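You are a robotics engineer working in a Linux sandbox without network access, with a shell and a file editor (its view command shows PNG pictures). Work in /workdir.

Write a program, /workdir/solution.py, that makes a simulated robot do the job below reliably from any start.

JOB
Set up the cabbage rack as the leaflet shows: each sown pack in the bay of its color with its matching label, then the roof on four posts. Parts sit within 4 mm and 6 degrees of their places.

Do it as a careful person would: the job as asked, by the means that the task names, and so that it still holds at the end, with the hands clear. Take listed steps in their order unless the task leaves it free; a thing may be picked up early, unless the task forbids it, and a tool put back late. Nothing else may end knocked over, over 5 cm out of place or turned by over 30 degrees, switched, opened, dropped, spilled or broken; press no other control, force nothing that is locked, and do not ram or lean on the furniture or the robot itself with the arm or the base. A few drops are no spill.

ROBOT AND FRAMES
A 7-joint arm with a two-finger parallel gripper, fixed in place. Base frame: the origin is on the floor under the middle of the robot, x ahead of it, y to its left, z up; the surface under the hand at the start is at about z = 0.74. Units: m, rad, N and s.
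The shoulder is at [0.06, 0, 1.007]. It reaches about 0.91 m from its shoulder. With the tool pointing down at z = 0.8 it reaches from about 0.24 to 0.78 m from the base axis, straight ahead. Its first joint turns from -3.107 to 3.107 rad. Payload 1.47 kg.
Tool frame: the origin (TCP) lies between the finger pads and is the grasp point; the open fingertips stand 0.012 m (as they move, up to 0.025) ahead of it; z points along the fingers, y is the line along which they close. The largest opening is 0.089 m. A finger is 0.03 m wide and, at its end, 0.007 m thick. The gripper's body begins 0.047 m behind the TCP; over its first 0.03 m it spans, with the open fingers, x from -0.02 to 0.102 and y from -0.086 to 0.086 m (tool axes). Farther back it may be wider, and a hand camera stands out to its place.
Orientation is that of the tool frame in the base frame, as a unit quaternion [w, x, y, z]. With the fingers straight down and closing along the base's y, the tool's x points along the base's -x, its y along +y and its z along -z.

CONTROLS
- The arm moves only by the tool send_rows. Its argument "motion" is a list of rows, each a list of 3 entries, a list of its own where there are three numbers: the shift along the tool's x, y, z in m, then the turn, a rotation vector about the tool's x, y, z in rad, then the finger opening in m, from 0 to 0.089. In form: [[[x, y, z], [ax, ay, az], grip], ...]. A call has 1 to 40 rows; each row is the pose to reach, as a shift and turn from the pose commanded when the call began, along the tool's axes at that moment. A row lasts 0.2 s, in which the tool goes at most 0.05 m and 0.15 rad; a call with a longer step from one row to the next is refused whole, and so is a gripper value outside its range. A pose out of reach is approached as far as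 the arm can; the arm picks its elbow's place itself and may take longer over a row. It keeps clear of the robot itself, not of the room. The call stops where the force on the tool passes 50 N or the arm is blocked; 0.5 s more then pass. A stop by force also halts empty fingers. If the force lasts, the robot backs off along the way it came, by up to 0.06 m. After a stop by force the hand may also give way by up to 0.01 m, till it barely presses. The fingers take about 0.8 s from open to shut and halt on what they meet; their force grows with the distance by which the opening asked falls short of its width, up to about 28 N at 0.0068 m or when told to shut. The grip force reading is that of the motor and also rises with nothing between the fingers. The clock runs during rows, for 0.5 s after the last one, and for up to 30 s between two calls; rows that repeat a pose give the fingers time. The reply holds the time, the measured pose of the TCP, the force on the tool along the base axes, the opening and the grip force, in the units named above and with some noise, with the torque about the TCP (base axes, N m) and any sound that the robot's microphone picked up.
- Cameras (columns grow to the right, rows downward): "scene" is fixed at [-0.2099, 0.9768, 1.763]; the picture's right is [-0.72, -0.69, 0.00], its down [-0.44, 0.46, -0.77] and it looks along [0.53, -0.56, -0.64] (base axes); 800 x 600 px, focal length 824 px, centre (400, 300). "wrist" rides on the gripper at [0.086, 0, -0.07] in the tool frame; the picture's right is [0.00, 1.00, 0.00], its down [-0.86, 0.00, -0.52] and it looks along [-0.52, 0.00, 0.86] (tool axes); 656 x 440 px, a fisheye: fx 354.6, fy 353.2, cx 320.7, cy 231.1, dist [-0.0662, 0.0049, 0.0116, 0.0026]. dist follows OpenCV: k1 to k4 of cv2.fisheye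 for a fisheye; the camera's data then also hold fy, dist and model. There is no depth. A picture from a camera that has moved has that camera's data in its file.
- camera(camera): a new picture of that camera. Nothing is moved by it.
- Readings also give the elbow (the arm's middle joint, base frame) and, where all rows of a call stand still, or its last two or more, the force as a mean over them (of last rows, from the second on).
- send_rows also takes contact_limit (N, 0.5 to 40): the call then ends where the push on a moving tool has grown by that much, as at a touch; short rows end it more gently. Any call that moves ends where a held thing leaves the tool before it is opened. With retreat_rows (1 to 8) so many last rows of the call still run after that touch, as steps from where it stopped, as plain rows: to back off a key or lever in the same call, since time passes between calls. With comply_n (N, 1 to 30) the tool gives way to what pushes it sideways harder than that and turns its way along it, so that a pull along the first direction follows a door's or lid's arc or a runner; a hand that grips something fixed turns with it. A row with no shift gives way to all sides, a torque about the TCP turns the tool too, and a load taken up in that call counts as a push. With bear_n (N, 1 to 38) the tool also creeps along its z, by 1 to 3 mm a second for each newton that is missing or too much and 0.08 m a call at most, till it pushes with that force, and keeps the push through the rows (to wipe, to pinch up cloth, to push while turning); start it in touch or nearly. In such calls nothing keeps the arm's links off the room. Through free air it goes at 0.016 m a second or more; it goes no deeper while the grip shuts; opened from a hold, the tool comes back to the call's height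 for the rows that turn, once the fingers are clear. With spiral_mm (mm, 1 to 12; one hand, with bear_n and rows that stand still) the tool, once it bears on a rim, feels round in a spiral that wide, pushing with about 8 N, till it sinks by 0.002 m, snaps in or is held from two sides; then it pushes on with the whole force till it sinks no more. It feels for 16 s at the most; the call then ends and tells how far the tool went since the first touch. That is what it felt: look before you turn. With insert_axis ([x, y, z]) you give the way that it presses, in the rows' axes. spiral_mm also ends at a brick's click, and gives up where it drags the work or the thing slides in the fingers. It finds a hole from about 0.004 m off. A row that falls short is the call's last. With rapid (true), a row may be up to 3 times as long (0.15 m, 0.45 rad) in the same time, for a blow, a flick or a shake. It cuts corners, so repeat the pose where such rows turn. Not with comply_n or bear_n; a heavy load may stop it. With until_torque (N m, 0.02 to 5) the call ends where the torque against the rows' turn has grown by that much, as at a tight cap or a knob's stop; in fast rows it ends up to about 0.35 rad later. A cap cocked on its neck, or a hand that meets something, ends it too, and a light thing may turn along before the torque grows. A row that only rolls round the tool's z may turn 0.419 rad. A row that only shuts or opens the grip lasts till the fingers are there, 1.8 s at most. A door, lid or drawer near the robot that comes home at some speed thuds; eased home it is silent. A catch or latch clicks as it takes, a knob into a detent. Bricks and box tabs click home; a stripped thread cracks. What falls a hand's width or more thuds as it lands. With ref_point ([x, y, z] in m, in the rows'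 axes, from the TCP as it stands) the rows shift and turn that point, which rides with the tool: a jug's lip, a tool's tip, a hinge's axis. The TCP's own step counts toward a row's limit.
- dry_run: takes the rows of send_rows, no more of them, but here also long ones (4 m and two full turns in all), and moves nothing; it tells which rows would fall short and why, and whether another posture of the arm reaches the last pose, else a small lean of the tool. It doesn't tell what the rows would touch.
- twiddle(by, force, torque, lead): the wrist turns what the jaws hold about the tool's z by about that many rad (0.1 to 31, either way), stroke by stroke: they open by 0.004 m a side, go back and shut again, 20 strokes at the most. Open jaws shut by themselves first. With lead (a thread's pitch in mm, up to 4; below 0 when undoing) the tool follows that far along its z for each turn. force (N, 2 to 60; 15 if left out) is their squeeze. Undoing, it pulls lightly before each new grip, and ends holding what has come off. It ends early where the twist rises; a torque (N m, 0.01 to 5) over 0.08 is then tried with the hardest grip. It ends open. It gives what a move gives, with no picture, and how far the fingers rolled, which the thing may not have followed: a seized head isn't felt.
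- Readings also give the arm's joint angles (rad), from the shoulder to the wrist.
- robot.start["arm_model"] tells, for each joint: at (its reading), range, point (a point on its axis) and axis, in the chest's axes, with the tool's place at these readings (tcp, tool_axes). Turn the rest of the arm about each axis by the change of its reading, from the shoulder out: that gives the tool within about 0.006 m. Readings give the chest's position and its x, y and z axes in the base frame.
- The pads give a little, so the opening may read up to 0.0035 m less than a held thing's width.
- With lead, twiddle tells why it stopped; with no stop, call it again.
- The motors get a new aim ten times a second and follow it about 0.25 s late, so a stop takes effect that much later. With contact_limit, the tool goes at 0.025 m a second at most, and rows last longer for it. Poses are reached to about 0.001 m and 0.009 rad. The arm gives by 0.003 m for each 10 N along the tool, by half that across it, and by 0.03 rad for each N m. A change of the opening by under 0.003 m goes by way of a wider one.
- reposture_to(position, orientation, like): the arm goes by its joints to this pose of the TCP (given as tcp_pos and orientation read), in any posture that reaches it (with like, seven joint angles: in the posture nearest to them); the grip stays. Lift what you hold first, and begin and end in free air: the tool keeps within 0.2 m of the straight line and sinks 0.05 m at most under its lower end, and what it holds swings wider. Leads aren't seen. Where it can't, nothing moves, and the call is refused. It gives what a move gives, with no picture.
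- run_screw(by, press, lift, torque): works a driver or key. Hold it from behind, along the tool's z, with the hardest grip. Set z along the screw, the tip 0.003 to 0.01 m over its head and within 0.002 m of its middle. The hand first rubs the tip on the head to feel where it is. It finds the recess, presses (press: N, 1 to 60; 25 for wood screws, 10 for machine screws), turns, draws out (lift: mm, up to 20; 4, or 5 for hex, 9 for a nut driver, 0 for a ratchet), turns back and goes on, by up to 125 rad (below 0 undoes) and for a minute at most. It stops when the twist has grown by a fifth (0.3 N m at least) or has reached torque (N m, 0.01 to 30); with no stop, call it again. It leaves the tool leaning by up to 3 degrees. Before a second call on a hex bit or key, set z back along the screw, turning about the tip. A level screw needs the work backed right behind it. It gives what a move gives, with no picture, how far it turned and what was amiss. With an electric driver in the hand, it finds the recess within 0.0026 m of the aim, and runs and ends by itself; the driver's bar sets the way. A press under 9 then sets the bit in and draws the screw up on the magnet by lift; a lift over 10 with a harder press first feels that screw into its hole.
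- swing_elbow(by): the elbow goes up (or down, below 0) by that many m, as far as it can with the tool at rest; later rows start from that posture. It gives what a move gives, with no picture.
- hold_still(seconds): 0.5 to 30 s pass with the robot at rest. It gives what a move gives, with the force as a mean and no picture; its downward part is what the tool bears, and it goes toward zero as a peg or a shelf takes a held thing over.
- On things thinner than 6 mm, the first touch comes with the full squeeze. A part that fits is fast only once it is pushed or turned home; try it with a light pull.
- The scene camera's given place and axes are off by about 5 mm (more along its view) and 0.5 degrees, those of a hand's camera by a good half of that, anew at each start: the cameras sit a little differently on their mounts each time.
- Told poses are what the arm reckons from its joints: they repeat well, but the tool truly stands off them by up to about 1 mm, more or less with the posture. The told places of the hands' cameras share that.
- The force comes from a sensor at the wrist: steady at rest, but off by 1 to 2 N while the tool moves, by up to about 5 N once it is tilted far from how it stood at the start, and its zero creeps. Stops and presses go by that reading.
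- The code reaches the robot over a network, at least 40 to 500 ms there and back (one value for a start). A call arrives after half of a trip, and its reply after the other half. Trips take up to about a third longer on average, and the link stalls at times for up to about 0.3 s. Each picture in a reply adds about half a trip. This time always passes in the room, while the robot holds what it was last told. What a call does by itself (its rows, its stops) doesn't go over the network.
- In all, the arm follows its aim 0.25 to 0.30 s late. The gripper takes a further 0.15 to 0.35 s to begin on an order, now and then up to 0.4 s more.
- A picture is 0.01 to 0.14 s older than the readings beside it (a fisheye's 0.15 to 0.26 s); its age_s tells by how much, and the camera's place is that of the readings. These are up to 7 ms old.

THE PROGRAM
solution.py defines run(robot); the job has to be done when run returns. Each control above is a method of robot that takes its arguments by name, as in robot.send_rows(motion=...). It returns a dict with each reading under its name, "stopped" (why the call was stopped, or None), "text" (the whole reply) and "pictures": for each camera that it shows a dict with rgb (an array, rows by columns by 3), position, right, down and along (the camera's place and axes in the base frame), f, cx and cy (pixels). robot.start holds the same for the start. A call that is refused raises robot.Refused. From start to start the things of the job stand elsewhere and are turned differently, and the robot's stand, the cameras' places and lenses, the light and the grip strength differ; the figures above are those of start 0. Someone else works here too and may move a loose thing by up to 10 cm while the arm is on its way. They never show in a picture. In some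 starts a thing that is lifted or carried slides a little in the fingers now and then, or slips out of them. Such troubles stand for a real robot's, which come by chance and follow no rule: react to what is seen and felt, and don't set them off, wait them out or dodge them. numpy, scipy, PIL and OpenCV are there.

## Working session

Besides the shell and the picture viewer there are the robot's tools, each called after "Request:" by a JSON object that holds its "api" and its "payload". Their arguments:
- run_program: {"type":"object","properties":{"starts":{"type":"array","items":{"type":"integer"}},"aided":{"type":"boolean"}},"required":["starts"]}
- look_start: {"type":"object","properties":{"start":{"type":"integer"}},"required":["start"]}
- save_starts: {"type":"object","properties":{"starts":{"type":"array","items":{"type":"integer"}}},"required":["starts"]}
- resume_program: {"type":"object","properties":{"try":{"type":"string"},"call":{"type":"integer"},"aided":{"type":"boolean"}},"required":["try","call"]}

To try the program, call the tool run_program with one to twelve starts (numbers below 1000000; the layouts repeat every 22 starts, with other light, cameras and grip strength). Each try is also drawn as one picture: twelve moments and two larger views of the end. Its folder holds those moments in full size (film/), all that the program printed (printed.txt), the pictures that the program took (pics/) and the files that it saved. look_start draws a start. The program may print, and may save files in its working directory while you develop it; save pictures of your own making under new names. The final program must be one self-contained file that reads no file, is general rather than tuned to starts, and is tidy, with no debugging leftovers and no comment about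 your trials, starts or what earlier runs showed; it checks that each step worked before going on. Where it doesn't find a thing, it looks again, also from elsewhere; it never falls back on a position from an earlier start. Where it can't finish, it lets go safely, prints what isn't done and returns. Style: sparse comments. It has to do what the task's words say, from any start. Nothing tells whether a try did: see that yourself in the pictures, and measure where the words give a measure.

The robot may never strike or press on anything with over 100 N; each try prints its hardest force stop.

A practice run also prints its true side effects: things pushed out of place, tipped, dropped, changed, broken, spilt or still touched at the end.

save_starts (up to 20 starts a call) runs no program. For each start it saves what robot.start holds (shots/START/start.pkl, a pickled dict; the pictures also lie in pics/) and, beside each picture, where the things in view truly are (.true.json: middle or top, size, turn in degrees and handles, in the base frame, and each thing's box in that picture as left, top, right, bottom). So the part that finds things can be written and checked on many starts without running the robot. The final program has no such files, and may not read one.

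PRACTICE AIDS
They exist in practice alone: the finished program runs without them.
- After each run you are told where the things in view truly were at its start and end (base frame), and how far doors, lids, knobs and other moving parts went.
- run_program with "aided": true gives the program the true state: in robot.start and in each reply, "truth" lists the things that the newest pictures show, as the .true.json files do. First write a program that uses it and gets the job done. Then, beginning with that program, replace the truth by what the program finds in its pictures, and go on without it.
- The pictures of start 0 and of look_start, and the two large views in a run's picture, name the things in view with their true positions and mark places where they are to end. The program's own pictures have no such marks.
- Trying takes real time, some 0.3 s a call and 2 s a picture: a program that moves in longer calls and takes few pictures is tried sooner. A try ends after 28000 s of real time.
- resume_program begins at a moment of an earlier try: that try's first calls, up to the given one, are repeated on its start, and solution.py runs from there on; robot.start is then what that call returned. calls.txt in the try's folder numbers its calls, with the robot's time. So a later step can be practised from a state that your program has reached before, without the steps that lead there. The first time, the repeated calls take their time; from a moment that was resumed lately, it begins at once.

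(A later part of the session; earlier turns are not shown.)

```bash
cd /workdir && cat build.sh && wc -l src/*.py && cat src/p0_parts.py
```

```text
#!/bin/bash
cd /workdir
if [ "$1" = final ]; then cat src/p[0-9]*.py | grep -v '# DEV$' > solution.py; else cat src/p[0-9]*.py src/dev.py > solution.py; fi
python3 -m py_compile solution.py && wc -l solution.py
   39 src/dev.py
  134 src/p0_parts.py
  351 src/p1_vision.py
  143 src/p2_arm.py
  218 src/p3_job.py
  383 src/p4_steps.py
 1268 total
"""Sets up the cabbage rack: packs into their bays, labels into the packs, four posts, then the roof."""
import itertools

import cv2
import numpy as np
from scipy.spatial.transform import Rotation

# ---------------------------------------------------------------- geometry

TABLE = 0.74
UP = np.array([0.0, 0.0, 1.0])
DEG = np.pi / 180
COLOURS = ('green', 'red', 'yellow', 'blue', 'purple')

# Every part has its origin in the middle of its foot; the rack's +y is its back, a pack's +y its slot end.
RACK_SIZE, BAY_PITCH, FLOOR = (0.35, 0.15, 0.04), 0.058, 0.006
HOLES = [(-0.156, 0.052), (0.156, 0.052), (-0.156, -0.052), (0.156, -0.052)]
PACK_SIZE, CELL_PITCH, SLOT_Y = (0.042, 0.124, 0.058), 0.041, 0.0432
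LABEL_SIZE, LABEL_BLOCK_SIZE = (0.022, 0.002, 0.1), (0.172, 0.05, 0.036)
LABEL_SEATS = (-0.064, -0.032, 0.0, 0.032, 0.064)
POST_LENGTH, POST_SHAFT, POST_RADIUS, POST_BLOCK_SIZE = 0.206, 0.184, 0.008, (0.19, 0.07, 0.04)
POST_SEATS = (-0.072, -0.024, 0.024, 0.072)
ROOF_SIZE, BAR_SIZE = (0.35, 0.138, 0.012), (0.02, 0.138, 0.034)
LEAFLET_WIDTH, LEAFLET_SLOPE = 0.42, np.array([0.0, 0.148, 0.265])


def wrap(angle):
    return (angle + np.pi) % (2 * np.pi) - np.pi


def unit(v):
    return v / np.linalg.norm(v, axis=-1, keepdims=True)


def heading_vector(angle):
    return np.array([np.cos(angle), np.sin(angle), 0.0])


def heading_of(v):
    return np.arctan2(v[1], v[0])


def turn(vector):
    return cv2.Rodrigues(np.array(vector, float))[0]


def turn_vector(R):
    return Rotation.from_matrix(R).as_rotvec()


def turn_between(a, b):
    axis = np.cross(a, b)
    sine = np.linalg.norm(axis)
    return turn(axis / sine * np.arctan2(sine, a @ b)) if sine > 1e-9 else np.eye(3)


class Pose:
    def __init__(self, p, R=np.eye(3)):
        self.p, self.R = np.array(p, float), R

    @staticmethod
    def standing(x, y, yaw, z=TABLE):
        return Pose([x, y, z], turn(yaw * UP))

    def __call__(self, points):
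        return np.asarray(points) @ self.R.T + self.p

    def __matmul__(self, other):
        return Pose(self(other.p), self.R @ other.R)

    def local(self, points):
        return (np.asarray(points) - self.p) @ self.R

    def inverse(self):
        return Pose(-self.p @ self.R, self.R.T)

    def shifted(self, by):
        return Pose(self.p + by, self.R)

    def distance(self, other):
        return np.linalg.norm(self.p - other.p)

    def angle(self, other):
        return np.arccos(np.clip((np.trace(self.R.T @ other.R) - 1) / 2, -1, 1))

    @property
    def yaw(self):
        return heading_of(self.R[:, 0])

    @property
    def tilt(self):
        return np.arccos(np.clip(self.R[2, 2], -1, 1))


def lattice(xs, ys, zs):
    return np.array(list(itertools.product(*map(np.atleast_1d, (xs, ys, zs)))), float)


def span(lo, hi, step):
    return np.linspace(lo, hi, max(2, int(np.ceil((hi - lo) / step)) + 1))


def outline(hx, hy, z, step):
    return np.vstack([lattice(span(-hx, hx, step), (-hy, hy), z), lattice((-hx, hx), span(-hy, hy, step), z)])


def box_points(size, step):
    """Points on the sides and the top of a box."""
    hx, hy, h = size[0] / 2, size[1] / 2, size[2]
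    return np.vstack([outline(hx, hy, span(0, h, step), step), lattice(span(-hx, hx, step), span(-hy, hy, step), h)])


def fingertip(gap):
    return np.interp(gap, [0.03, 0.05, 0.07, 0.089], [0.025, 0.023, 0.019, 0.012])


def hand_boxes(gap):
    """The gripper as boxes (low and high corner) in the tool frame; the first eight are the fingers."""
    g, t = gap / 2, fingertip(gap)
    boxes = []
    for wide, inner, outer, back, front in ((0.016, g, g + 0.007, t - 0.017, t), (0.016, g, g + 0.0115, t - 0.037, t - 0.017),
                                            (0.018, g, g + 0.018, t - 0.052, t - 0.037),
                                            (0.018, g, min(0.086, g + 0.046), -0.055, t - 0.052)):
        boxes += [[(-wide, inner, back), (wide, outer, front)], [(-wide, -outer, back), (wide, -inner, front)]]
    boxes += [[(-0.021, -0.086, -0.08), (0.021, 0.086, -0.047)], [(0.065, -0.025, -0.11), (0.105, 0.025, -0.047)],
              [(0.0, -0.02, -0.16), (0.09, 0.02, -0.09)], [(-0.04, -0.06, -0.17), (0.04, 0.06, -0.08)],
              [(-0.05, -0.05, -0.3), (0.05, 0.05, -0.17)]]
    return np.array(boxes)


def box_corners(box):
    return lattice(*box.T)
```

```bash
cd /workdir && cat src/p1_vision.py
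```

```text
# ---------------------------------------------------------------- pictures

# Tones are log(R/G), log(B/G) in a picture whose bench top has been made grey.
TONES = {'green': (-0.68, -0.43), 'red': (0.8, 0.02), 'yellow': (0.13, -0.98), 'blue': (-0.5, 0.63), 'purple': (0.34, 0.72)}
FAINTEST = {'green': 0.25, 'red': 0.42, 'yellow': 0.48, 'blue': 0.3, 'purple': 0.25}


def ramp(x, zero, one):
    return np.clip((x - zero) / (one - zero), 0, 1)


def bench_grey(rgb):
    """The commonest near-neutral colour of a picture of the bench."""
    px = cv2.blur(rgb.astype(np.float32), (5, 5))[::3, ::3].reshape(-1, 3) + 1
    a, b = np.log(px[:, 0] / px[:, 1]), np.log(px[:, 2] / px[:, 1])
    ok = (px[:, 1] > 70) & (px[:, 1] < 215) & (abs(a - 0.07) < 0.2) & (abs(b + 0.07) < 0.2)
    counts, edges_a, edges_b = np.histogram2d(a[ok], b[ok], 60, [[-0.2, 0.4], [-0.4, 0.2]])
    i, j = np.unravel_index(cv2.GaussianBlur(counts, (0, 0), 1.5).argmax(), counts.shape)
    return np.median(px[ok & (abs(a - edges_a[i] - 0.005) < 0.03) & (abs(b - edges_b[j] - 0.005) < 0.03)], axis=0)


def sample(image, uv):
    flat = np.clip(uv, -9, 9999).reshape(-1, 2).astype(np.float32)
    count = len(flat)
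    grid = np.resize(flat, (count // 1000 + 1, 1000, 2))
    values = cv2.remap(image, grid, None, cv2.INTER_LINEAR, borderValue=0)
    return values.reshape(-1, *image.shape[2:])[:count].reshape(uv.shape[:-1] + image.shape[2:])


class View:
    """One picture with its camera; `fix` corrects the camera's place on its mount."""

    def __init__(self, picture, grey, fix=np.zeros(6), hand=None, gap=0.089):
        u, _, vt = np.linalg.svd(np.array([picture['right'], picture['down'], picture['along']]).T)
        self.told = Pose(picture['position'], u @ vt)
        self.focal = np.array([picture['f'], picture.get('fy', picture['f'])])
        self.middle = np.array([picture['cx'], picture['cy']])
        self.dist = picture.get('dist')
        self.hand = hand
        self.correct(fix)
        image = (picture['rgb'].astype(np.float32) + 4) / (grey + 4).astype(np.float32)
        soft = cv2.GaussianBlur(image, (0, 0), 0.7)
        self.a, self.b = np.log(soft[..., 0] / soft[..., 1]), np.log(soft[..., 2] / soft[..., 1])
        value = soft.max(axis=2)
        bench = value[(np.hypot(self.a, self.b) < 0.05) & (value > 0.65) & (value < 1.28)]
        exposure = np.float32(np.median(bench) if bench.size > 5000 else 1)
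        self.image, self.value = image / exposure, value / exposure
        self.maps = {}
        self.clear = np.ones(value.shape, np.float32)
        if hand is not None:
            rows, columns = np.indices(value.shape)
            self.clear[np.hypot(columns - self.middle[0], rows - self.middle[1]) > 0.98 * self.focal[0]] = 0
            for box in hand_boxes(gap)[:8]:
                self.cover(hand(box_corners(box)))

    def correct(self, fix):
        self.camera = self.told @ Pose(fix[:3], turn(fix[3:]))

    def cover(self, points):
        hull = cv2.convexHull(np.round(self.project(points)).astype(np.int32))
        cv2.fillConvexPoly(self.clear, hull, 0)
        cv2.polylines(self.clear, [hull], True, 0, 7)

    def project(self, points):
        q = self.camera.local(points)
        if self.dist is None:
            scale = 1 / np.maximum(q[..., 2], 1e-3)
        else:
            r = np.hypot(q[..., 0], q[..., 1]) + 1e-12
            t = np.minimum(np.arctan2(r, q[..., 2]), 1.5)
            scale = t * np.polyval([*self.dist[::-1], 1], t * t) / r
        return q[..., :2] * scale[..., None] * self.focal + self.middle

    def sees(self, points):
        return sample(self.clear, self.project(points)) > 0.99

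    def near_tone(self, a, b, radius):
        return ramp(np.hypot(self.a - a, self.b - b), 1.25 * radius, 0.75 * radius)

    def material(self, name):
        """How much each pixel looks like a material, 0 to 1."""
        if name not in self.maps:
            self.maps[name] = self.classify(name).astype(np.float32)
        return self.maps[name]

    def classify(self, name):
        if name in TONES:
            a, b = TONES[name]
            along, across = (self.a * a + self.b * b) / (a * a + b * b), (self.a * b - self.b * a) / (a * a + b * b)
            return (ramp(along, FAINTEST[name], FAINTEST[name] + 0.2) * ramp(abs(across) - 0.25 * along, 0.2, 0.1)
                    * ramp(self.value, 0.2, 0.3))
        if name.endswith(' rim'):
            return cv2.dilate(self.material(name[:-4]), np.ones((3, 3)))
        value = self.value
        return {'vivid': lambda: np.max([self.material(c) for c in COLOURS], axis=0),
                'wood': lambda: self.near_tone(0.15, -0.29, 0.15) * ramp(value, 0.75, 0.95),
                'post': lambda: self.near_tone(0.28, -0.28, 0.11) * ramp(value, 1.2, 1.0),
                'timber': lambda: self.near_tone(0.2, -0.3, 0.18),
                'soil': lambda: self.near_tone(0.26, -0.09, 0.22) * ramp(value, 0.85, 0.65),
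                'dark': lambda: ramp(value, 0.95, 0.75),
                'panel': lambda: self.near_tone(-0.08, 0.12, 0.11) * ramp(value, 0.95, 0.8),
                'bench': lambda: self.near_tone(0, 0, 0.12) * ramp(value, 0.35, 0.5),
                'white': lambda: self.near_tone(0, 0, 0.13) * ramp(value, 1.12, 1.26)}[name]()

    def share(self, name, points):
        """The mean of a material over those of the points that are in sight, or nan."""
        seen = self.sees(points)
        return sample(self.material(name), self.project(points[seen])).mean() if seen.mean() > 0.3 else np.nan


# ---------------------------------------------------------------- models

BRIGHT, WARM = np.ones(3) / 3, np.array([1.0, 0.0, -1.0])
HIDDEN, SHOWN, ALWAYS = 1, -1, 0


class Model:
    """A part's looks: probes (weight, material, points) to find it by, and edges to measure it by."""

    def __init__(self, symmetric=False, step=0.004):
        self.period, self.step = np.pi if symmetric else 2 * np.pi, step
        self.probes, self.edges = [], np.zeros((0, 13))

    def probe(self, weight, material, *points):
        self.probes.append((weight, material, np.vstack(points)))

    def edge(self, points, along, outward, contrast, when):
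        """An edge over which `contrast` falls; it counts `when` the face beside it is hidden or shown."""
        columns = [np.broadcast_to(c, points.shape) for c in (points, along, outward, contrast)]
        self.edges = np.vstack([self.edges, np.hstack(columns + [np.full((len(points), 1), when)])])

    def rectangle(self, x, y, z, hx, hy, contrast, when, step, hollow=False, corner=0.003):
        for sign in (-1, 1):
            out = -sign if hollow else sign
            if hx > corner:
                self.edge(lattice(span(x - hx + corner, x + hx - corner, step), y + sign * hy, z), (1, 0, 0), (0, out, 0), contrast, when)
            if hy > corner:
                self.edge(lattice(x + sign * hx, span(y - hy + corner, y + hy - corner, step), z), (0, 1, 0), (out, 0, 0), contrast, when)

    def hole(self, x, y, z, radius, count=20):
        out = np.array([heading_vector(a) for a in np.arange(count) * 2 * np.pi / count])
        self.edge(radius * out + (x, y, z), np.cross(UP, out), -out, BRIGHT, ALWAYS)

    def block(self, size, step):
        self.rectangle(0, 0, size[2], size[0] / 2, size[1] / 2, WARM, HIDDEN, step)
        self.rectangle(0, 0, 0, size[0] / 2, size[1] / 2, WARM, SHOWN, 2 * step)


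def rack_model(filled=(), posts=()):
    model, top = Model(), RACK_SIZE[2]
    bays = BAY_PITCH * np.arange(-2, 3)
    model.probe(1, 'wood', lattice((-0.168, -0.143, 0.143, 0.168), (-0.03, 0, 0.03), top), lattice(span(-0.16, 0.16, 0.04), 0.068, top))
    model.probe(1, 'vivid', lattice(np.add.outer(bays, (-0.017, 0, 0.017)).ravel(), -0.068, top))
    model.probe(1, 'dark', *[lattice((x - 0.012, x + 0.012), (-0.045, 0, 0.025), top + 0.022 * (k in filled)) for k, x in enumerate(bays)])
    model.probe(0.5, 'bench', outline(0.195, 0.095, top / 2, 0.06))
    model.rectangle(0, 0, top, 0.175, 0.075, WARM, HIDDEN, 0.012)
    for k, x in enumerate(bays):
        if not {k - 1, k, k + 1} & set(filled):
            model.rectangle(x, 0, top, 0.0195, 0.0605, BRIGHT, HIDDEN, 0.014, hollow=True)
    for k, (x, y) in enumerate(HOLES):
        if k not in posts:
            model.hole(x, y, top, 0.0082)
    return model


def roof_model():
    model, top = Model(symmetric=True), ROOF_SIZE[2]
    model.probe(1.5, 'panel', lattice((-0.125, -0.08, -0.035, 0.035, 0.08, 0.125), (-0.048, 0, 0.048), top))
    model.probe(1, 'wood', lattice((-0.168, -0.142, 0.142, 0.168), (-0.03, 0, 0.03), top),
                lattice((-0.12, -0.06, 0.06, 0.12), (-0.063, 0.063), top), lattice(0, span(-0.05, 0.05, 0.03), BAR_SIZE[2]))
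    model.rectangle(0, 0, top, 0.175, 0.069, WARM, HIDDEN, 0.014)
    model.rectangle(0, 0, top, 0.135, 0.057, WARM, HIDDEN, 0.014, hollow=True)
    model.rectangle(0, 0, top - 0.001, 0.135, 0.057, WARM, SHOWN, 0.028, hollow=True)
    for x, y in HOLES:
        model.hole(x, y, top, 0.006, 16)
    return model


def pack_model(colour):
    model, top = Model(step=0.003), PACK_SIZE[2]
    cells = CELL_PITCH * np.arange(-1, 2)
    model.probe(1, colour + ' rim', outline(0.02, 0.061, top, 0.014), lattice((-0.01, 0.01), (-0.0205, 0.0205), top))
    model.probe(1, 'soil', lattice((-0.011, 0, 0.011), np.r_[np.add.outer(cells[:2], (-0.011, 0, 0.011)).ravel(), 0.03], top))
    model.probe(-0.5, colour, lattice((-0.01, 0.01), np.add.outer(cells[:2], (-0.01, 0, 0.01)).ravel(), top))
    model.probe(0.4, colour + ' rim', lattice((-0.01, 0, 0.01), (0.039, 0.048), top))
    rgb = np.exp([TONES[colour][0], 0, TONES[colour][1]])
    rgb *= 1.25 / rgb.max()
    on_soil, on_grey = 0.7 * unit(rgb - (0.48, 0.37, 0.34)), unit(rgb - rgb.mean())
    for y in cells:
        model.rectangle(0, y, top, 0.0185, 0.0185, on_soil, HIDDEN, 0.004, hollow=True, corner=0.005)
    model.rectangle(0, 0, top, 0.021, 0.062, on_grey, HIDDEN, 0.006, corner=0.005)
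    model.rectangle(0, SLOT_Y, top, 0.017, 0.0062, on_soil, HIDDEN, 0.003, corner=0.007)
    model.rectangle(0, SLOT_Y, top, 0.014, 0.0035, on_soil, HIDDEN, 0.003, hollow=True, corner=0.004)
    return model


def post_block_model(seats=range(4)):
    model, top = Model(), POST_BLOCK_SIZE[2]
    model.probe(1, 'timber', outline(0.089, 0.029, top, 0.025))
    model.probe(1, 'bench', outline(0.11, 0.052, top / 2, 0.03))
    model.probe(-0.5, 'timber', outline(0.103, 0.043, top, 0.03))
    if len(seats):
        model.probe(len(seats) / 4, 'post', lattice([POST_SEATS[k] for k in seats], 0, (0.08, 0.12, 0.16)))
    model.block(POST_BLOCK_SIZE, 0.006)
    for k in set(range(4)) - set(seats):
        model.hole(POST_SEATS[k], 0, top, 0.0082, 12)
    return model


def label_block_model():
    model, top = Model(symmetric=True, step=0.003), LABEL_BLOCK_SIZE[2]
    model.probe(1, 'wood', outline(0.081, 0.02, top, 0.02))
    model.probe(1, 'bench', outline(0.1, 0.04, top / 2, 0.025))
    model.probe(-0.5, 'timber', outline(0.093, 0.032, top, 0.025))
    model.block(LABEL_BLOCK_SIZE, 0.005)
    return model


def leaflet_model():
    model = Model(step=0.006)
    model.probe(1, 'white', *[lattice(span(-0.2, 0.2, 0.03), *(k * LEAFLET_SLOPE[1:])) for k in (0.06, 0.1)])
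    model.probe(0.6, 'white', *[lattice((-0.2, 0.2), *(k * LEAFLET_SLOPE[1:])) for k in (0.2, 0.4, 0.6)])
    model.probe(-1, 'white', lattice(span(-0.2, 0.2, 0.03), -0.008, 0))
    model.probe(-0.6, 'white', *[lattice((-0.222, 0.222), *(k * LEAFLET_SLOPE[1:])) for k in (0.06, 0.2, 0.4)])
    return model


def post_model(eye):
    """A post as it shows from `eye`, which is given in the post's own frame."""
    model, towards = Model(), heading_of(eye)
    darker = np.array([0.0, -0.5, -0.5])
    beside = np.arccos(min(1.0, POST_RADIUS / np.hypot(*eye[:2])))
    for side in (-beside, beside):
        out = heading_vector(towards + side)
        model.edge(POST_RADIUS * out + np.outer(span(0.005, POST_SHAFT - 0.005, 0.004), UP), UP, out, darker, ALWAYS)
    out = np.array([heading_vector(towards + a) for a in beside * np.linspace(-0.75, 0.75, 11)])
    model.edge(POST_RADIUS * out + 0.002 * UP, np.cross(UP, out), unit(out - UP), darker, ALWAYS)
    model.probe(1, 'post', lattice(0, 0, span(0.03, 0.17, 0.01)))
    return model


def agreement(view, model, pose):
    """The score of `search` for one pose, over the probes that are in sight."""
    shares = [(weight, view.share(material, pose(points))) for weight, material, points in model.probes]
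    shares = [(weight, share) for weight, share in shares if not np.isnan(share)]
    return sum(w * s for w, s in shares) / max(1.5, sum(max(w, 0) for w, _ in shares))


def search(view, model, centre, radius, yaws=None, height=TABLE, taken=()):
    """The level pose near `centre` that agrees best with the model's probes, and its score of at most 1."""
    step = model.step
    yaws = np.arange(0, model.period, 5 * DEG) if yaws is None else yaws
    half = int(radius / step)
    rim = int(max(np.hypot(*points[:, :2].T).max() for _, _, points in model.probes) / step) + 2
    ticks = step * np.arange(-half - rim, half + rim + 1)
    plane = np.dstack(np.meshgrid(centre[0] + ticks, centre[1] + ticks, [0.0], indexing='ij')).reshape(len(ticks), -1, 3)
    total = sum(max(weight, 0) for weight, _, _ in model.probes)
    layers = []
    for weight, material, points in model.probes:
        for z in np.unique(points[:, 2]):
            uv = view.project(plane + (height + z) * UP)
            layer = sample(view.material(material) * view.clear, uv) * np.float32(weight / total / len(points))
            layers.append((layer, points[points[:, 2] == z]))
    barred = np.zeros((2 * half + 1,) * 2, np.float32)
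    for pose, size in taken:
        inside = abs(pose.local(plane[rim:-rim, rim:-rim])[..., :2]) < np.array(size[:2]) / 2 + 0.01
        barred[inside.all(axis=2)] = -9
    best, side = (-np.inf, None), 2 * half + 1
    for yaw in yaws:
        score, R = barred.copy(), turn(yaw * UP)
        for layer, points in layers:
            for i, j in np.round(points @ R[:2].T / step).astype(int) + rim:
                score += layer[i:i + side, j:j + side]
        i, j = np.unravel_index(score.argmax(), score.shape)
        if score[i, j] > best[0]:
            best = score[i, j], Pose.standing(*plane[i + rim, j + rim, :2], yaw, height)
    return best[1], best[0]


def find_edges(view, edges, pose, reach):
    """Where the picture shows each edge point in sight: its row, image normal, place along that, and if found."""
    points, outward = pose(edges[:, :3]), edges[:, 6:9] @ pose.R.T
    sight = view.camera.p - points
    distance = np.linalg.norm(sight, axis=1)
    facing = (outward * sight).sum(axis=1) / distance
    uv = view.project(points)
    along = unit(view.project(points + 1e-4 * edges[:, 3:6] @ pose.R.T) - uv + 1e-12)
    normal = along[:, ::-1] * (1, -1)
    normal *= np.sign(((view.project(points + 1e-4 * outward) - uv) * normal).sum(axis=1))[:, None]
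    in_sight = np.min([sample(view.clear, uv + k * normal) for k in (-3, 0, 3)], axis=0) > 0.99
    rows = np.flatnonzero(in_sight & (edges[:, 12] * (facing - 0.08) <= 0))
    if len(rows) == 0:
        return rows, np.zeros((0, 2)), np.zeros(0), np.zeros(0, bool)
    uv, along, normal = uv[rows], along[rows], normal[rows]
    width = np.maximum(2.0, reach * view.focal[0] / distance[rows])[:, None]
    offsets = np.arange(-np.ceil(width.max()) - 2, np.ceil(width.max()) + 2.1, 0.5)
    line = uv[:, None] + offsets[:, None] * normal[:, None]
    colours = np.mean([sample(view.image, line + k * along[:, None]) for k in (-1, 0, 1)], axis=0)
    profile = np.einsum('nkc,nc->nk', colours, edges[rows, 9:12])
    fall = -cv2.filter2D(profile, -1, np.array([[-0.15, -0.35, -0.3, 0, 0.3, 0.35, 0.15]]))
    peak = (fall >= np.roll(fall, 1, axis=1)) & (fall > np.roll(fall, -1, axis=1)) & (abs(offsets) <= width)
    k = np.clip(np.argmax(peak * fall * (1 - 0.5 * (offsets / width) ** 2), axis=1), 1, len(offsets) - 2)
    before, at, after = (fall[np.arange(len(rows)), k + d] for d in (-1, 0, 1))
    offset = offsets[k] + 0.25 * (after - before) / np.maximum(2 * at - before - after, 1e-6)
    return rows, normal, (uv * normal).sum(axis=1) + offset, peak[np.arange(len(rows)), k] & (at > 0.04)


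ON_BENCH = np.array([0.02, 0.02, 1e-5, 1e-5, 1e-5, 0.2])
LOOSE = np.array([0.01, 0.01, 0.01, 0.1, 0.1, 0.1])
MOUNT = np.array([0.003, 0.003, 0.003, 0.006, 0.006, 0.006])


def fit(views, model, start, freedom=ON_BENCH, reach=0.006, pivot=np.zeros(3), fix=None):
    """Moves a pose till the model's edges lie on the pictures'; gives it and the share of edges that do.

    `freedom` is the doubt in shift and turn along the part's own axes. A `fix` is improved in place."""
    doubt = freedom if fix is None else np.r_[freedom, MOUNT]
    x = np.zeros(6) if fix is None else np.r_[np.zeros(6), fix]
    edges = model.edges

    def place(x):
        if fix is not None:
            for view in views:
                view.correct(x[6:])
        R = turn(x[3:6])
        return start @ Pose(x[:3] + pivot - R @ pivot, R)

    def misses(x, matches):
        pose = place(x)
        return np.concatenate([((view.project(pose(edges[rows, :3])) * normal).sum(axis=1) - at)[found]
                               for view, (rows, normal, at, found) in zip(views, matches)])

    for width in (reach, reach, reach / 2, reach / 3, 0.001, 0.001):
        pose = place(x)
        matches = [find_edges(view, edges, pose, width) for view in views]
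        miss = misses(x, matches)
        if len(miss) < 12:
            return start, 0.0
        slope = np.array([(misses(x + 1e-5 * e, matches) - miss) / 1e-5 for e in np.eye(len(x))]).T
        change = np.zeros(len(x))
        for _ in range(6):
            left = miss + slope @ change
            weight = 1 / (1 + (left / max(0.4, 1.2 * np.median(abs(left)))) ** 2) ** 2
            change = -np.linalg.solve(slope.T * weight @ slope + np.diag(doubt ** -2.0), slope.T * weight @ miss + x / doubt ** 2)
        x = x + change
    miss = misses(x, matches)
    if fix is not None:
        fix[:] = x[6:]
    return place(x), (abs(miss) < 1.0).sum() / max(40, sum(len(m[0]) for m in matches))
```

```bash
cd /workdir && cat src/p2_arm.py src/p3_job.py
```

```text
# ---------------------------------------------------------------- the arm

FLIP = np.diag([1.0, -1.0, -1.0])
SHOULDER = np.array([0.06, 0.0, 1.007])
ARM_LENGTH, HAND_LENGTH, WRIST_OFFSET = 0.649, 0.247, 0.076
CAMERA_AT = np.array([0.086, 0.0, -0.07])
OPEN = 0.089


class Setback(Exception):
    """A step did not work out."""


def tool(heading, lean=0.0, roll=0.0):
    """Tool axes: fingers down and the camera's side toward `heading`, then the fingers leant that way."""
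    return Rotation.from_euler('ZYX', [heading, -lean, roll]).as_matrix() @ FLIP


def tool_angles(R):
    return Rotation.from_matrix(R @ FLIP).as_euler('ZYX') * (1, -1, 1)


def azimuth(point):
    return heading_of(point - SHOULDER)


def radius(point):
    return np.hypot(*(point - SHOULDER)[:2])


def wrist_of(pose):
    return pose.p - HAND_LENGTH * pose.R[:, 2]


def spare_reach(pose):
    """By how much a pose lies within the arm's reach, toward its outer or its inner limit."""
    v = wrist_of(pose) - SHOULDER
    along = v @ pose.R[:, 2]
    across = np.sqrt(max(v @ v - along ** 2, 0))
    return min(ARM_LENGTH - np.hypot(across - WRIST_OFFSET, along), np.hypot(v[0], v[1]) - 0.2)


def wrist_twist(pose):
    """About how far the last joint is from the middle of its range."""
    return wrap(tool_angles(pose.R)[0] - azimuth(wrist_of(pose)))


def within_reach(pose, spare=0.01):
    for _ in range(40):
        if spare_reach(pose) >= spare:
            break
        outward = heading_vector(azimuth(wrist_of(pose)))
        pose = pose.shifted((0.01 if radius(wrist_of(pose)) < 0.3 else -0.01) * outward)
    return pose


def box_distance(points, boxes):
    middle, half = boxes.mean(axis=1), (boxes[:, 1] - boxes[:, 0]) / 2
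    d = np.abs(points[:, None].astype(np.float32) - middle) - half
    return (np.linalg.norm(np.maximum(d, 0), axis=2) + np.minimum(d.max(axis=2), 0)).min(initial=1.0)


def clearance(pose, gap, obstacles, load=None):
    """The least distance of the hand from the bench and the obstacles, and of its load from the obstacles."""
    boxes = hand_boxes(gap)
    middle, half = boxes.mean(axis=1), (boxes[:, 1] - boxes[:, 0]) / 2
    least = (pose(middle)[:, 2] - half @ np.abs(pose.R[2])).min() - TABLE
    points = pose.local(obstacles)
    near = (np.abs(points - (0.03, 0, -0.14)) < (0.11, 0.12, 0.2)).all(axis=1)
    least = min(least, box_distance(points[near], boxes))
    if load is not None:
        held, size = load
        points, box = held.local(points), np.array([[(-size[0] / 2, -size[1] / 2, 0), (size[0] / 2, size[1] / 2, size[2])]])
        least = min(least, box_distance(points[((points > box[0, 0] - 0.03) & (points < box[0, 1] + 0.03)).all(axis=1)], box))
    return min(least, 0.03)


class Arm:
    def __init__(self, robot):
        self.robot, self.grip = robot, OPEN
        self.read(robot.start)

    def read(self, reply, aim=None):
        w, x, y, z = reply['orientation']
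        self.pose = Pose(reply['tcp_pos'], Rotation.from_quat([x, y, z, w]).as_matrix())
        self.gap, self.joints = reply['finger_gap'], np.array(reply['joint angles'])
        self.force = np.array(reply['ft_force'])
        # Rows count from the commanded pose, which is not told; it is followed here and drawn toward the readings.
        if aim is None or aim.distance(self.pose) > 0.003 or aim.angle(self.pose) > 0.025:
            self.aim = self.pose
        else:
            self.aim = Pose(aim.p + 0.3 * (self.pose.p - aim.p), aim.R @ turn(0.3 * turn_vector(aim.R.T @ self.pose.R)))

    def follow(self, poses, **options):
        """Runs through the poses, one a row; tells whether it got to the end without a stop."""
        for first in range(0, len(poses), 40):
            part = poses[first:first + 40]
            steps = [self.aim.inverse() @ pose for pose in part]
            rows = [[step.p.tolist(), turn_vector(step.R).tolist(), float(self.grip)] for step in steps]
            reply = self.robot.send_rows(motion=rows, **options)
            self.read(reply, None if reply['stopped'] else part[-1])
            if reply['stopped'] or self.pose.distance(part[-1]) > 0.006 or self.pose.angle(part[-1]) > 0.04:
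                note('   stop', reply['stopped'], self.pose.p, part[-1].p, self.force, self.joints, [v for k, v in reply.items() if 'reach' in k])  # DEV
                return False
        return True

    def route(self, goals, step=0.035, swing=0.12):
        """Rows through the goals, with the hand turning the way that the last joint allows."""
        poses, here = [], self.aim
        twist = -self.joints[6] + wrap(wrist_twist(here) + self.joints[6])
        for goal in goals:
            before, after = tool_angles(here.R), tool_angles(goal.R)
            change = wrap(after - before)
            twist += change[0] - wrap(azimuth(wrist_of(goal)) - azimuth(wrist_of(here)))
            if abs(twist) > np.pi + 0.3 or (abs(twist) > np.pi and abs(change[0]) > 0.6):
                change[0] += wrap(twist) - twist
                twist = wrap(twist)
            count = int(np.ceil(max(goal.distance(here) / step, np.abs(change).sum() / swing, 1e-6)))
            poses += [Pose(here.p + k * (goal.p - here.p), tool(*(before + k * change))) for k in np.arange(1, count + 1) / count]
            here = goal
        return poses

    def move(self, *goals, step=0.035):
        poses = self.route(goals, step)
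        if not self.follow(poses + 2 * poses[-1:]):
            raise Setback('the arm was stopped on its way')

    def shift(self, by, step=0.02):
        self.move(self.aim.shifted(by), step=step)

    def feel(self, goal, limit, step=0.005):
        """Moves slowly and stops at a touch; tells whether it touched."""
        return not self.follow(self.route([goal], step), contact_limit=limit)

        if opening != self.grip:
            self.grip = opening
            self.follow(3 * [self.aim])

    def settle(self):
        self.read(self.robot.hold_still(seconds=0.5), self.aim)


# ---------------------------------------------------------------- the bench

SIZES = {'rack': RACK_SIZE, 'roof': ROOF_SIZE, 'post block': POST_BLOCK_SIZE, 'label block': LABEL_BLOCK_SIZE,
         **{colour: PACK_SIZE for colour in COLOURS}}
POST_SIZE = (2 * POST_RADIUS, 2 * POST_RADIUS, POST_LENGTH)
SHAPES = {**{name: box_points(size, 0.005 if name in COLOURS else 0.008) for name, size in SIZES.items()},
          'label': box_points(LABEL_SIZE, 0.006),
          'post': np.vstack([np.vstack([r * heading_vector(a) + np.outer(span(lo, hi, 0.006), UP) for a in np.arange(6) * np.pi / 3])
                             for r, lo, hi in ((POST_RADIUS, 0, POST_SHAFT), (0.005, POST_SHAFT, POST_LENGTH))]),
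          'leaflet': np.vstack([lattice(span(-0.215, 0.215, 0.01), *(k * LEAFLET_SLOPE[1:])) for k in span(0, 1, 0.03)])}
SHAPES['roof'] = np.vstack([SHAPES['roof'], box_points(BAR_SIZE, 0.008)])
SLOT_FLOOR = 0.012


class Bench:
    """What is known of the things on the bench, and the looks and moves that keep clear of them."""

    def __init__(self, robot):
        self.robot, self.arm = robot, Arm(robot)
        self.grey = bench_grey(robot.start['pictures']['wrist']['rgb'])
        self.fix = np.zeros(6)
        self.at = {}
        self.bays, self.label_seats, self.post_seats = {}, {}, [0, 1, 2, 3]
        self.packs_in, self.labels_in, self.posts_in = set(), set(), set()
        self.held = None

    def model(self, name):
        if name == 'rack':
            return rack_model([self.bays[colour] for colour in self.packs_in], self.posts_in)
        if name == 'post block':
            return post_block_model(self.post_seats)
        return pack_model(name) if name in COLOURS else {'roof': roof_model, 'label block': label_block_model}[name]()

    def bay(self, colour):
        return self.at['rack'] @ Pose([(self.bays[colour] - 2) * BAY_PITCH, 0, FLOOR])

    def hole(self, k):
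        return self.at['rack'] @ Pose([*HOLES[k], FLOOR])

    def slot(self, colour):
        return self.at[colour] @ Pose([0, SLOT_Y, SLOT_FLOOR])

    def stored_label(self, colour):
        return self.at['label block'] @ Pose([LABEL_SEATS[self.label_seats[colour]], 0, FLOOR])

    def stored_post(self, k):
        return self.at['post block'] @ Pose([POST_SEATS[k], 0, FLOOR])

    def obstacles(self, *without):
        things = {name: pose(SHAPES[name]) for name, pose in self.at.items()}
        things.update({('label', c): self.stored_label(c)(SHAPES['label']) for c in self.label_seats})
        things.update({('label', c): self.slot(c)(SHAPES['label']) for c in self.labels_in})
        things.update({('post', k): self.hole(k)(SHAPES['post']) for k in self.posts_in})
        if 'post block' in self.at:
            things.update({('stored post', k): self.stored_post(k)(SHAPES['post']) for k in self.post_seats})
        return np.vstack([np.zeros((0, 3))] + [points for name, points in things.items() if name not in without])

    def travel(self, goal, *without):
        """Takes the hand and its load to a pose by the lowest way that is clear."""
        arm, obstacles = self.arm, self.obstacles(*without)
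        start = arm.aim
        ends = [clearance(pose, arm.gap, obstacles, self.held) for pose in (start, goal)]
        low, high = sorted((start.p[2], goal.p[2]))
        best = None
        for height, inward in [(None, 0)] + [(high + up, inward) for up in (0, 0.03, 0.06, 0.1, 0.15, 0.22) for inward in (0, 0.08)]:
            goals = [goal]
            if height is not None:
                over = [within_reach(pose.shifted((height - pose.p[2]) * UP), min(0.01, spare_reach(pose))) for pose in (start, goal)]
                drawn = [within_reach(pose.shifted(-inward * heading_vector(azimuth(pose.p)))) for pose in over]
                goals = [over[0], *(drawn if inward else []), over[1], goal]
            poses = arm.route(goals, 0.015, 0.12)
            merit = min(spare_reach(pose) for pose in poses) - min(0.004, spare_reach(start), spare_reach(goal)) + 1e-4
            for pose in poses:
                if best is not None and merit < best[0]:
                    break
                wanted = min(0.012, *[end - 0.001 + 0.15 * pose.distance(at) for end, at in zip(ends, (start, goal))])
                merit = min(merit, clearance(pose, arm.gap, obstacles, self.held) - wanted)
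            if best is None or merit > best[0]:
                best = merit, goals
            if merit >= 0:
                break
        if best[0] < 0: note('   tight way', best[0], ends, goal.p)  # DEV
        if best[0] < -0.01:
            raise Setback('no clear way')
        arm.move(*best[1])

    def look(self):
        picture = self.robot.camera(camera='wrist')['pictures']['wrist']
        return View(picture, self.grey, self.fix, self.arm.pose, self.arm.gap)

    def look_at(self, point, height, back=0.0, heading=None):
        """A picture of a point from about `height` above it and `back` before it, or as near to that as can be."""
        heading = azimuth(point) if heading is None else heading
        obstacles, options = self.obstacles(), []
        for further, higher, off in itertools.product((0, 0.04, 0.08, 0.14, 0.2, -0.04, -0.08, -0.12), (0, 0.04, 0.1), (0, -10, -20, 10)):
            eye = point + (height + higher) * UP - (back + further) * heading_vector(heading)
            R = tool(heading, np.arctan2(back + further, height + higher) + (24 + off) * DEG)
            options.append((abs(further) + higher + 0.002 * abs(off), Pose(eye - R @ CAMERA_AT, R)))
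        for _, pose in sorted(options, key=lambda option: option[0]):
            if spare_reach(pose) > 0.015 and clearance(pose, self.arm.gap, obstacles, self.held) > 0.02:
                self.travel(pose)
                return self.look()
        raise Setback('no place to look from')

    def taken(self, name):
        others = [n for n in self.at if n in SIZES and n != name]
        return [(self.at[n], SIZES[n]) for n in others if n in ('rack', 'roof') or ('block' in n and 'block' in name)]

    def spot(self, name, view, centre, within):
        """Searches a picture for a thing that stands on the bench; gives its pose, or None, and a score."""
        model = self.model(name)
        pose, score = search(view, model, centre, within, taken=self.taken(name))
        pose, quality = fit([view], model, pose)
        if score < 0.5 or quality < 0.5 or agreement(view, model, pose) < 0.72:
            return None, 0.0
        return self.facing(name, pose), score + 0.3 * quality

    def facing(self, name, pose):
        """Of the two ways that a two-sided thing can be read, the one known before, else that of the rack."""
        like = self.at.get(name, self.at.get('rack'))
        if name in COLOURS or name == 'rack' or like is None or pose.R[:, 0] @ like.R[:, 0] >= 0:
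            return pose
        return pose @ Pose(np.zeros(3), turn(np.pi * UP))

    def measure(self, name, view):
        """Updates a thing's pose from a picture, also if it has been moved; tells whether it was seen."""
        model = self.model(name)
        pose, quality = fit([view], model, self.at[name])
        score = agreement(view, model, pose)
        note('   measure', name, quality, score, (pose.p - self.at[name].p) * 1000, wrap(pose.yaw - self.at[name].yaw) / DEG, off_truth(name, pose))  # DEV
        if quality < 0.6 or score < 0.72 or pose.distance(self.at[name]) > 0.006:
            pose, _ = self.spot(name, view, self.at[name].p, 0.16)
            note('   searched', name, None if pose is None else (pose.p - self.at[name].p) * 1000)  # DEV
            if pose is None:
                return False
        if name == 'rack':
            for colour in self.packs_in:
                self.at[colour] = pose @ self.at['rack'].inverse() @ self.at[colour]
        self.at[name] = pose
        return True

    def survey(self, names):
        """Sweeps the bench from above till the named things are found."""
        found = {name: (0.0, None) for name in names}
        middle = azimuth(self.at['rack'].p if 'rack' in self.at else self.arm.pose.p)
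        for count, (side, lean) in enumerate(((0, 40), (38, 42), (-34, 40), (20, 25), (-20, 25), (60, 45), (-55, 45), (90, 40), (-85, 40))):
            heading = middle + side * DEG
            if abs(heading) > 2.2:
                continue
            self.travel(Pose(SHOULDER + 0.42 * heading_vector(heading) + 0.1 * UP, tool(heading, lean * DEG)))
            view = self.look()
            for name in names:
                pose, score = self.spot(name, view, SHOULDER + 0.55 * heading_vector(heading), 0.42)
                if score > found[name][0]:
                    found[name] = score, pose
                    self.at[name] = pose
            note('survey', side, {n: round(float(s), 2) for n, (s, _) in found.items()})  # DEV
            if min(score for score, _ in found.values()) > (0.98 if count < 4 else 0.7):
                break
        missing = [name for name in names if found[name][1] is None]
        if missing:
            raise Setback('not found: ' + ', '.join(missing))

    def locate(self, name, height=0.26):
        """Looks at a thing from close by; if it is not there, from higher up and then all over the bench."""
        for rise in (0, 0.14, None):
            if rise is None:
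                self.survey([name])
            view = self.look_at(self.at[name].p + 0.04 * UP, height + (rise or 0))
            if self.measure(name, view):
                return view
        raise Setback(name + ' not found')

    def get_to_know(self):
        """Finds everything, and the hand camera's true place on its mount."""
        arm = self.arm
        first = View(self.robot.start['pictures']['wrist'], self.grey, hand=arm.pose)
        pose, _ = self.spot('rack', first, arm.pose.p, 0.5)
        arm.move(within_reach(Pose([*arm.pose.p[:2], 1.1], arm.aim.R)))
        if pose is None:
            self.survey(['rack'])
        else:
            self.at['rack'] = pose
        self.survey(list(SIZES))
        rack = self.at['rack']
        view = self.look_at(rack([0, 0.04, 0.04]), 0.4)
        if not self.measure('rack', view):
            view = self.locate('rack', 0.4)
        rack = self.at['rack']
        self.at['leaflet'], _ = search(view, leaflet_model(), rack([0, 0.17, 0]), 0.14, rack.yaw + np.arange(-30, 31, 2) * DEG)
        self.calibrate(view)

    def calibrate(self, overview):
        rack, model, views = self.at['rack'], self.model('rack'), [overview]
        back = rack.yaw + np.pi / 2
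        for heading, lean, height in ((90, 0, 0.25), (0, 0, 0.17), (-90, 0, 0.25), (0, 30, 0.17)):
            self.travel(within_reach(Pose(rack([0, -0.03, height]), tool(back + heading * DEG, lean * DEG)), 0.03))
            views.append(self.look())
        fix = self.fix.copy()
        pose, quality = fit(views, model, rack, reach=0.008, fix=fix)
        note('calibrated', fix * 1000, quality, off_truth('rack', pose))  # DEV
        if quality < 0.7:
            raise Setback('the pictures of the rack do not agree')
        self.fix, self.at['rack'] = fix, pose
        tags = [pose(lattice((k - 2) * BAY_PITCH + span(-0.018, 0.018, 0.006), -0.068, RACK_SIZE[2])) for k in range(5)]
        self.bays = match_colours([overview, views[-1]], tags, COLOURS)


def match_colours(views, places, colours):
    """Which of the places, each a set of points, shows which colour."""
    shares = np.nan_to_num([[[view.share(c, points) for points in places] for c in colours] for view in views]).max(axis=0)
    order = max(itertools.permutations(range(len(places)), len(colours)), key=lambda o: shares[range(len(colours)), o].sum())
    note('   colours', order, shares[range(len(colours)), order])  # DEV
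    if shares[range(len(colours)), order].min() < 0.25:
        raise Setback('the colours could not be told')
    return dict(zip(colours, order))
```

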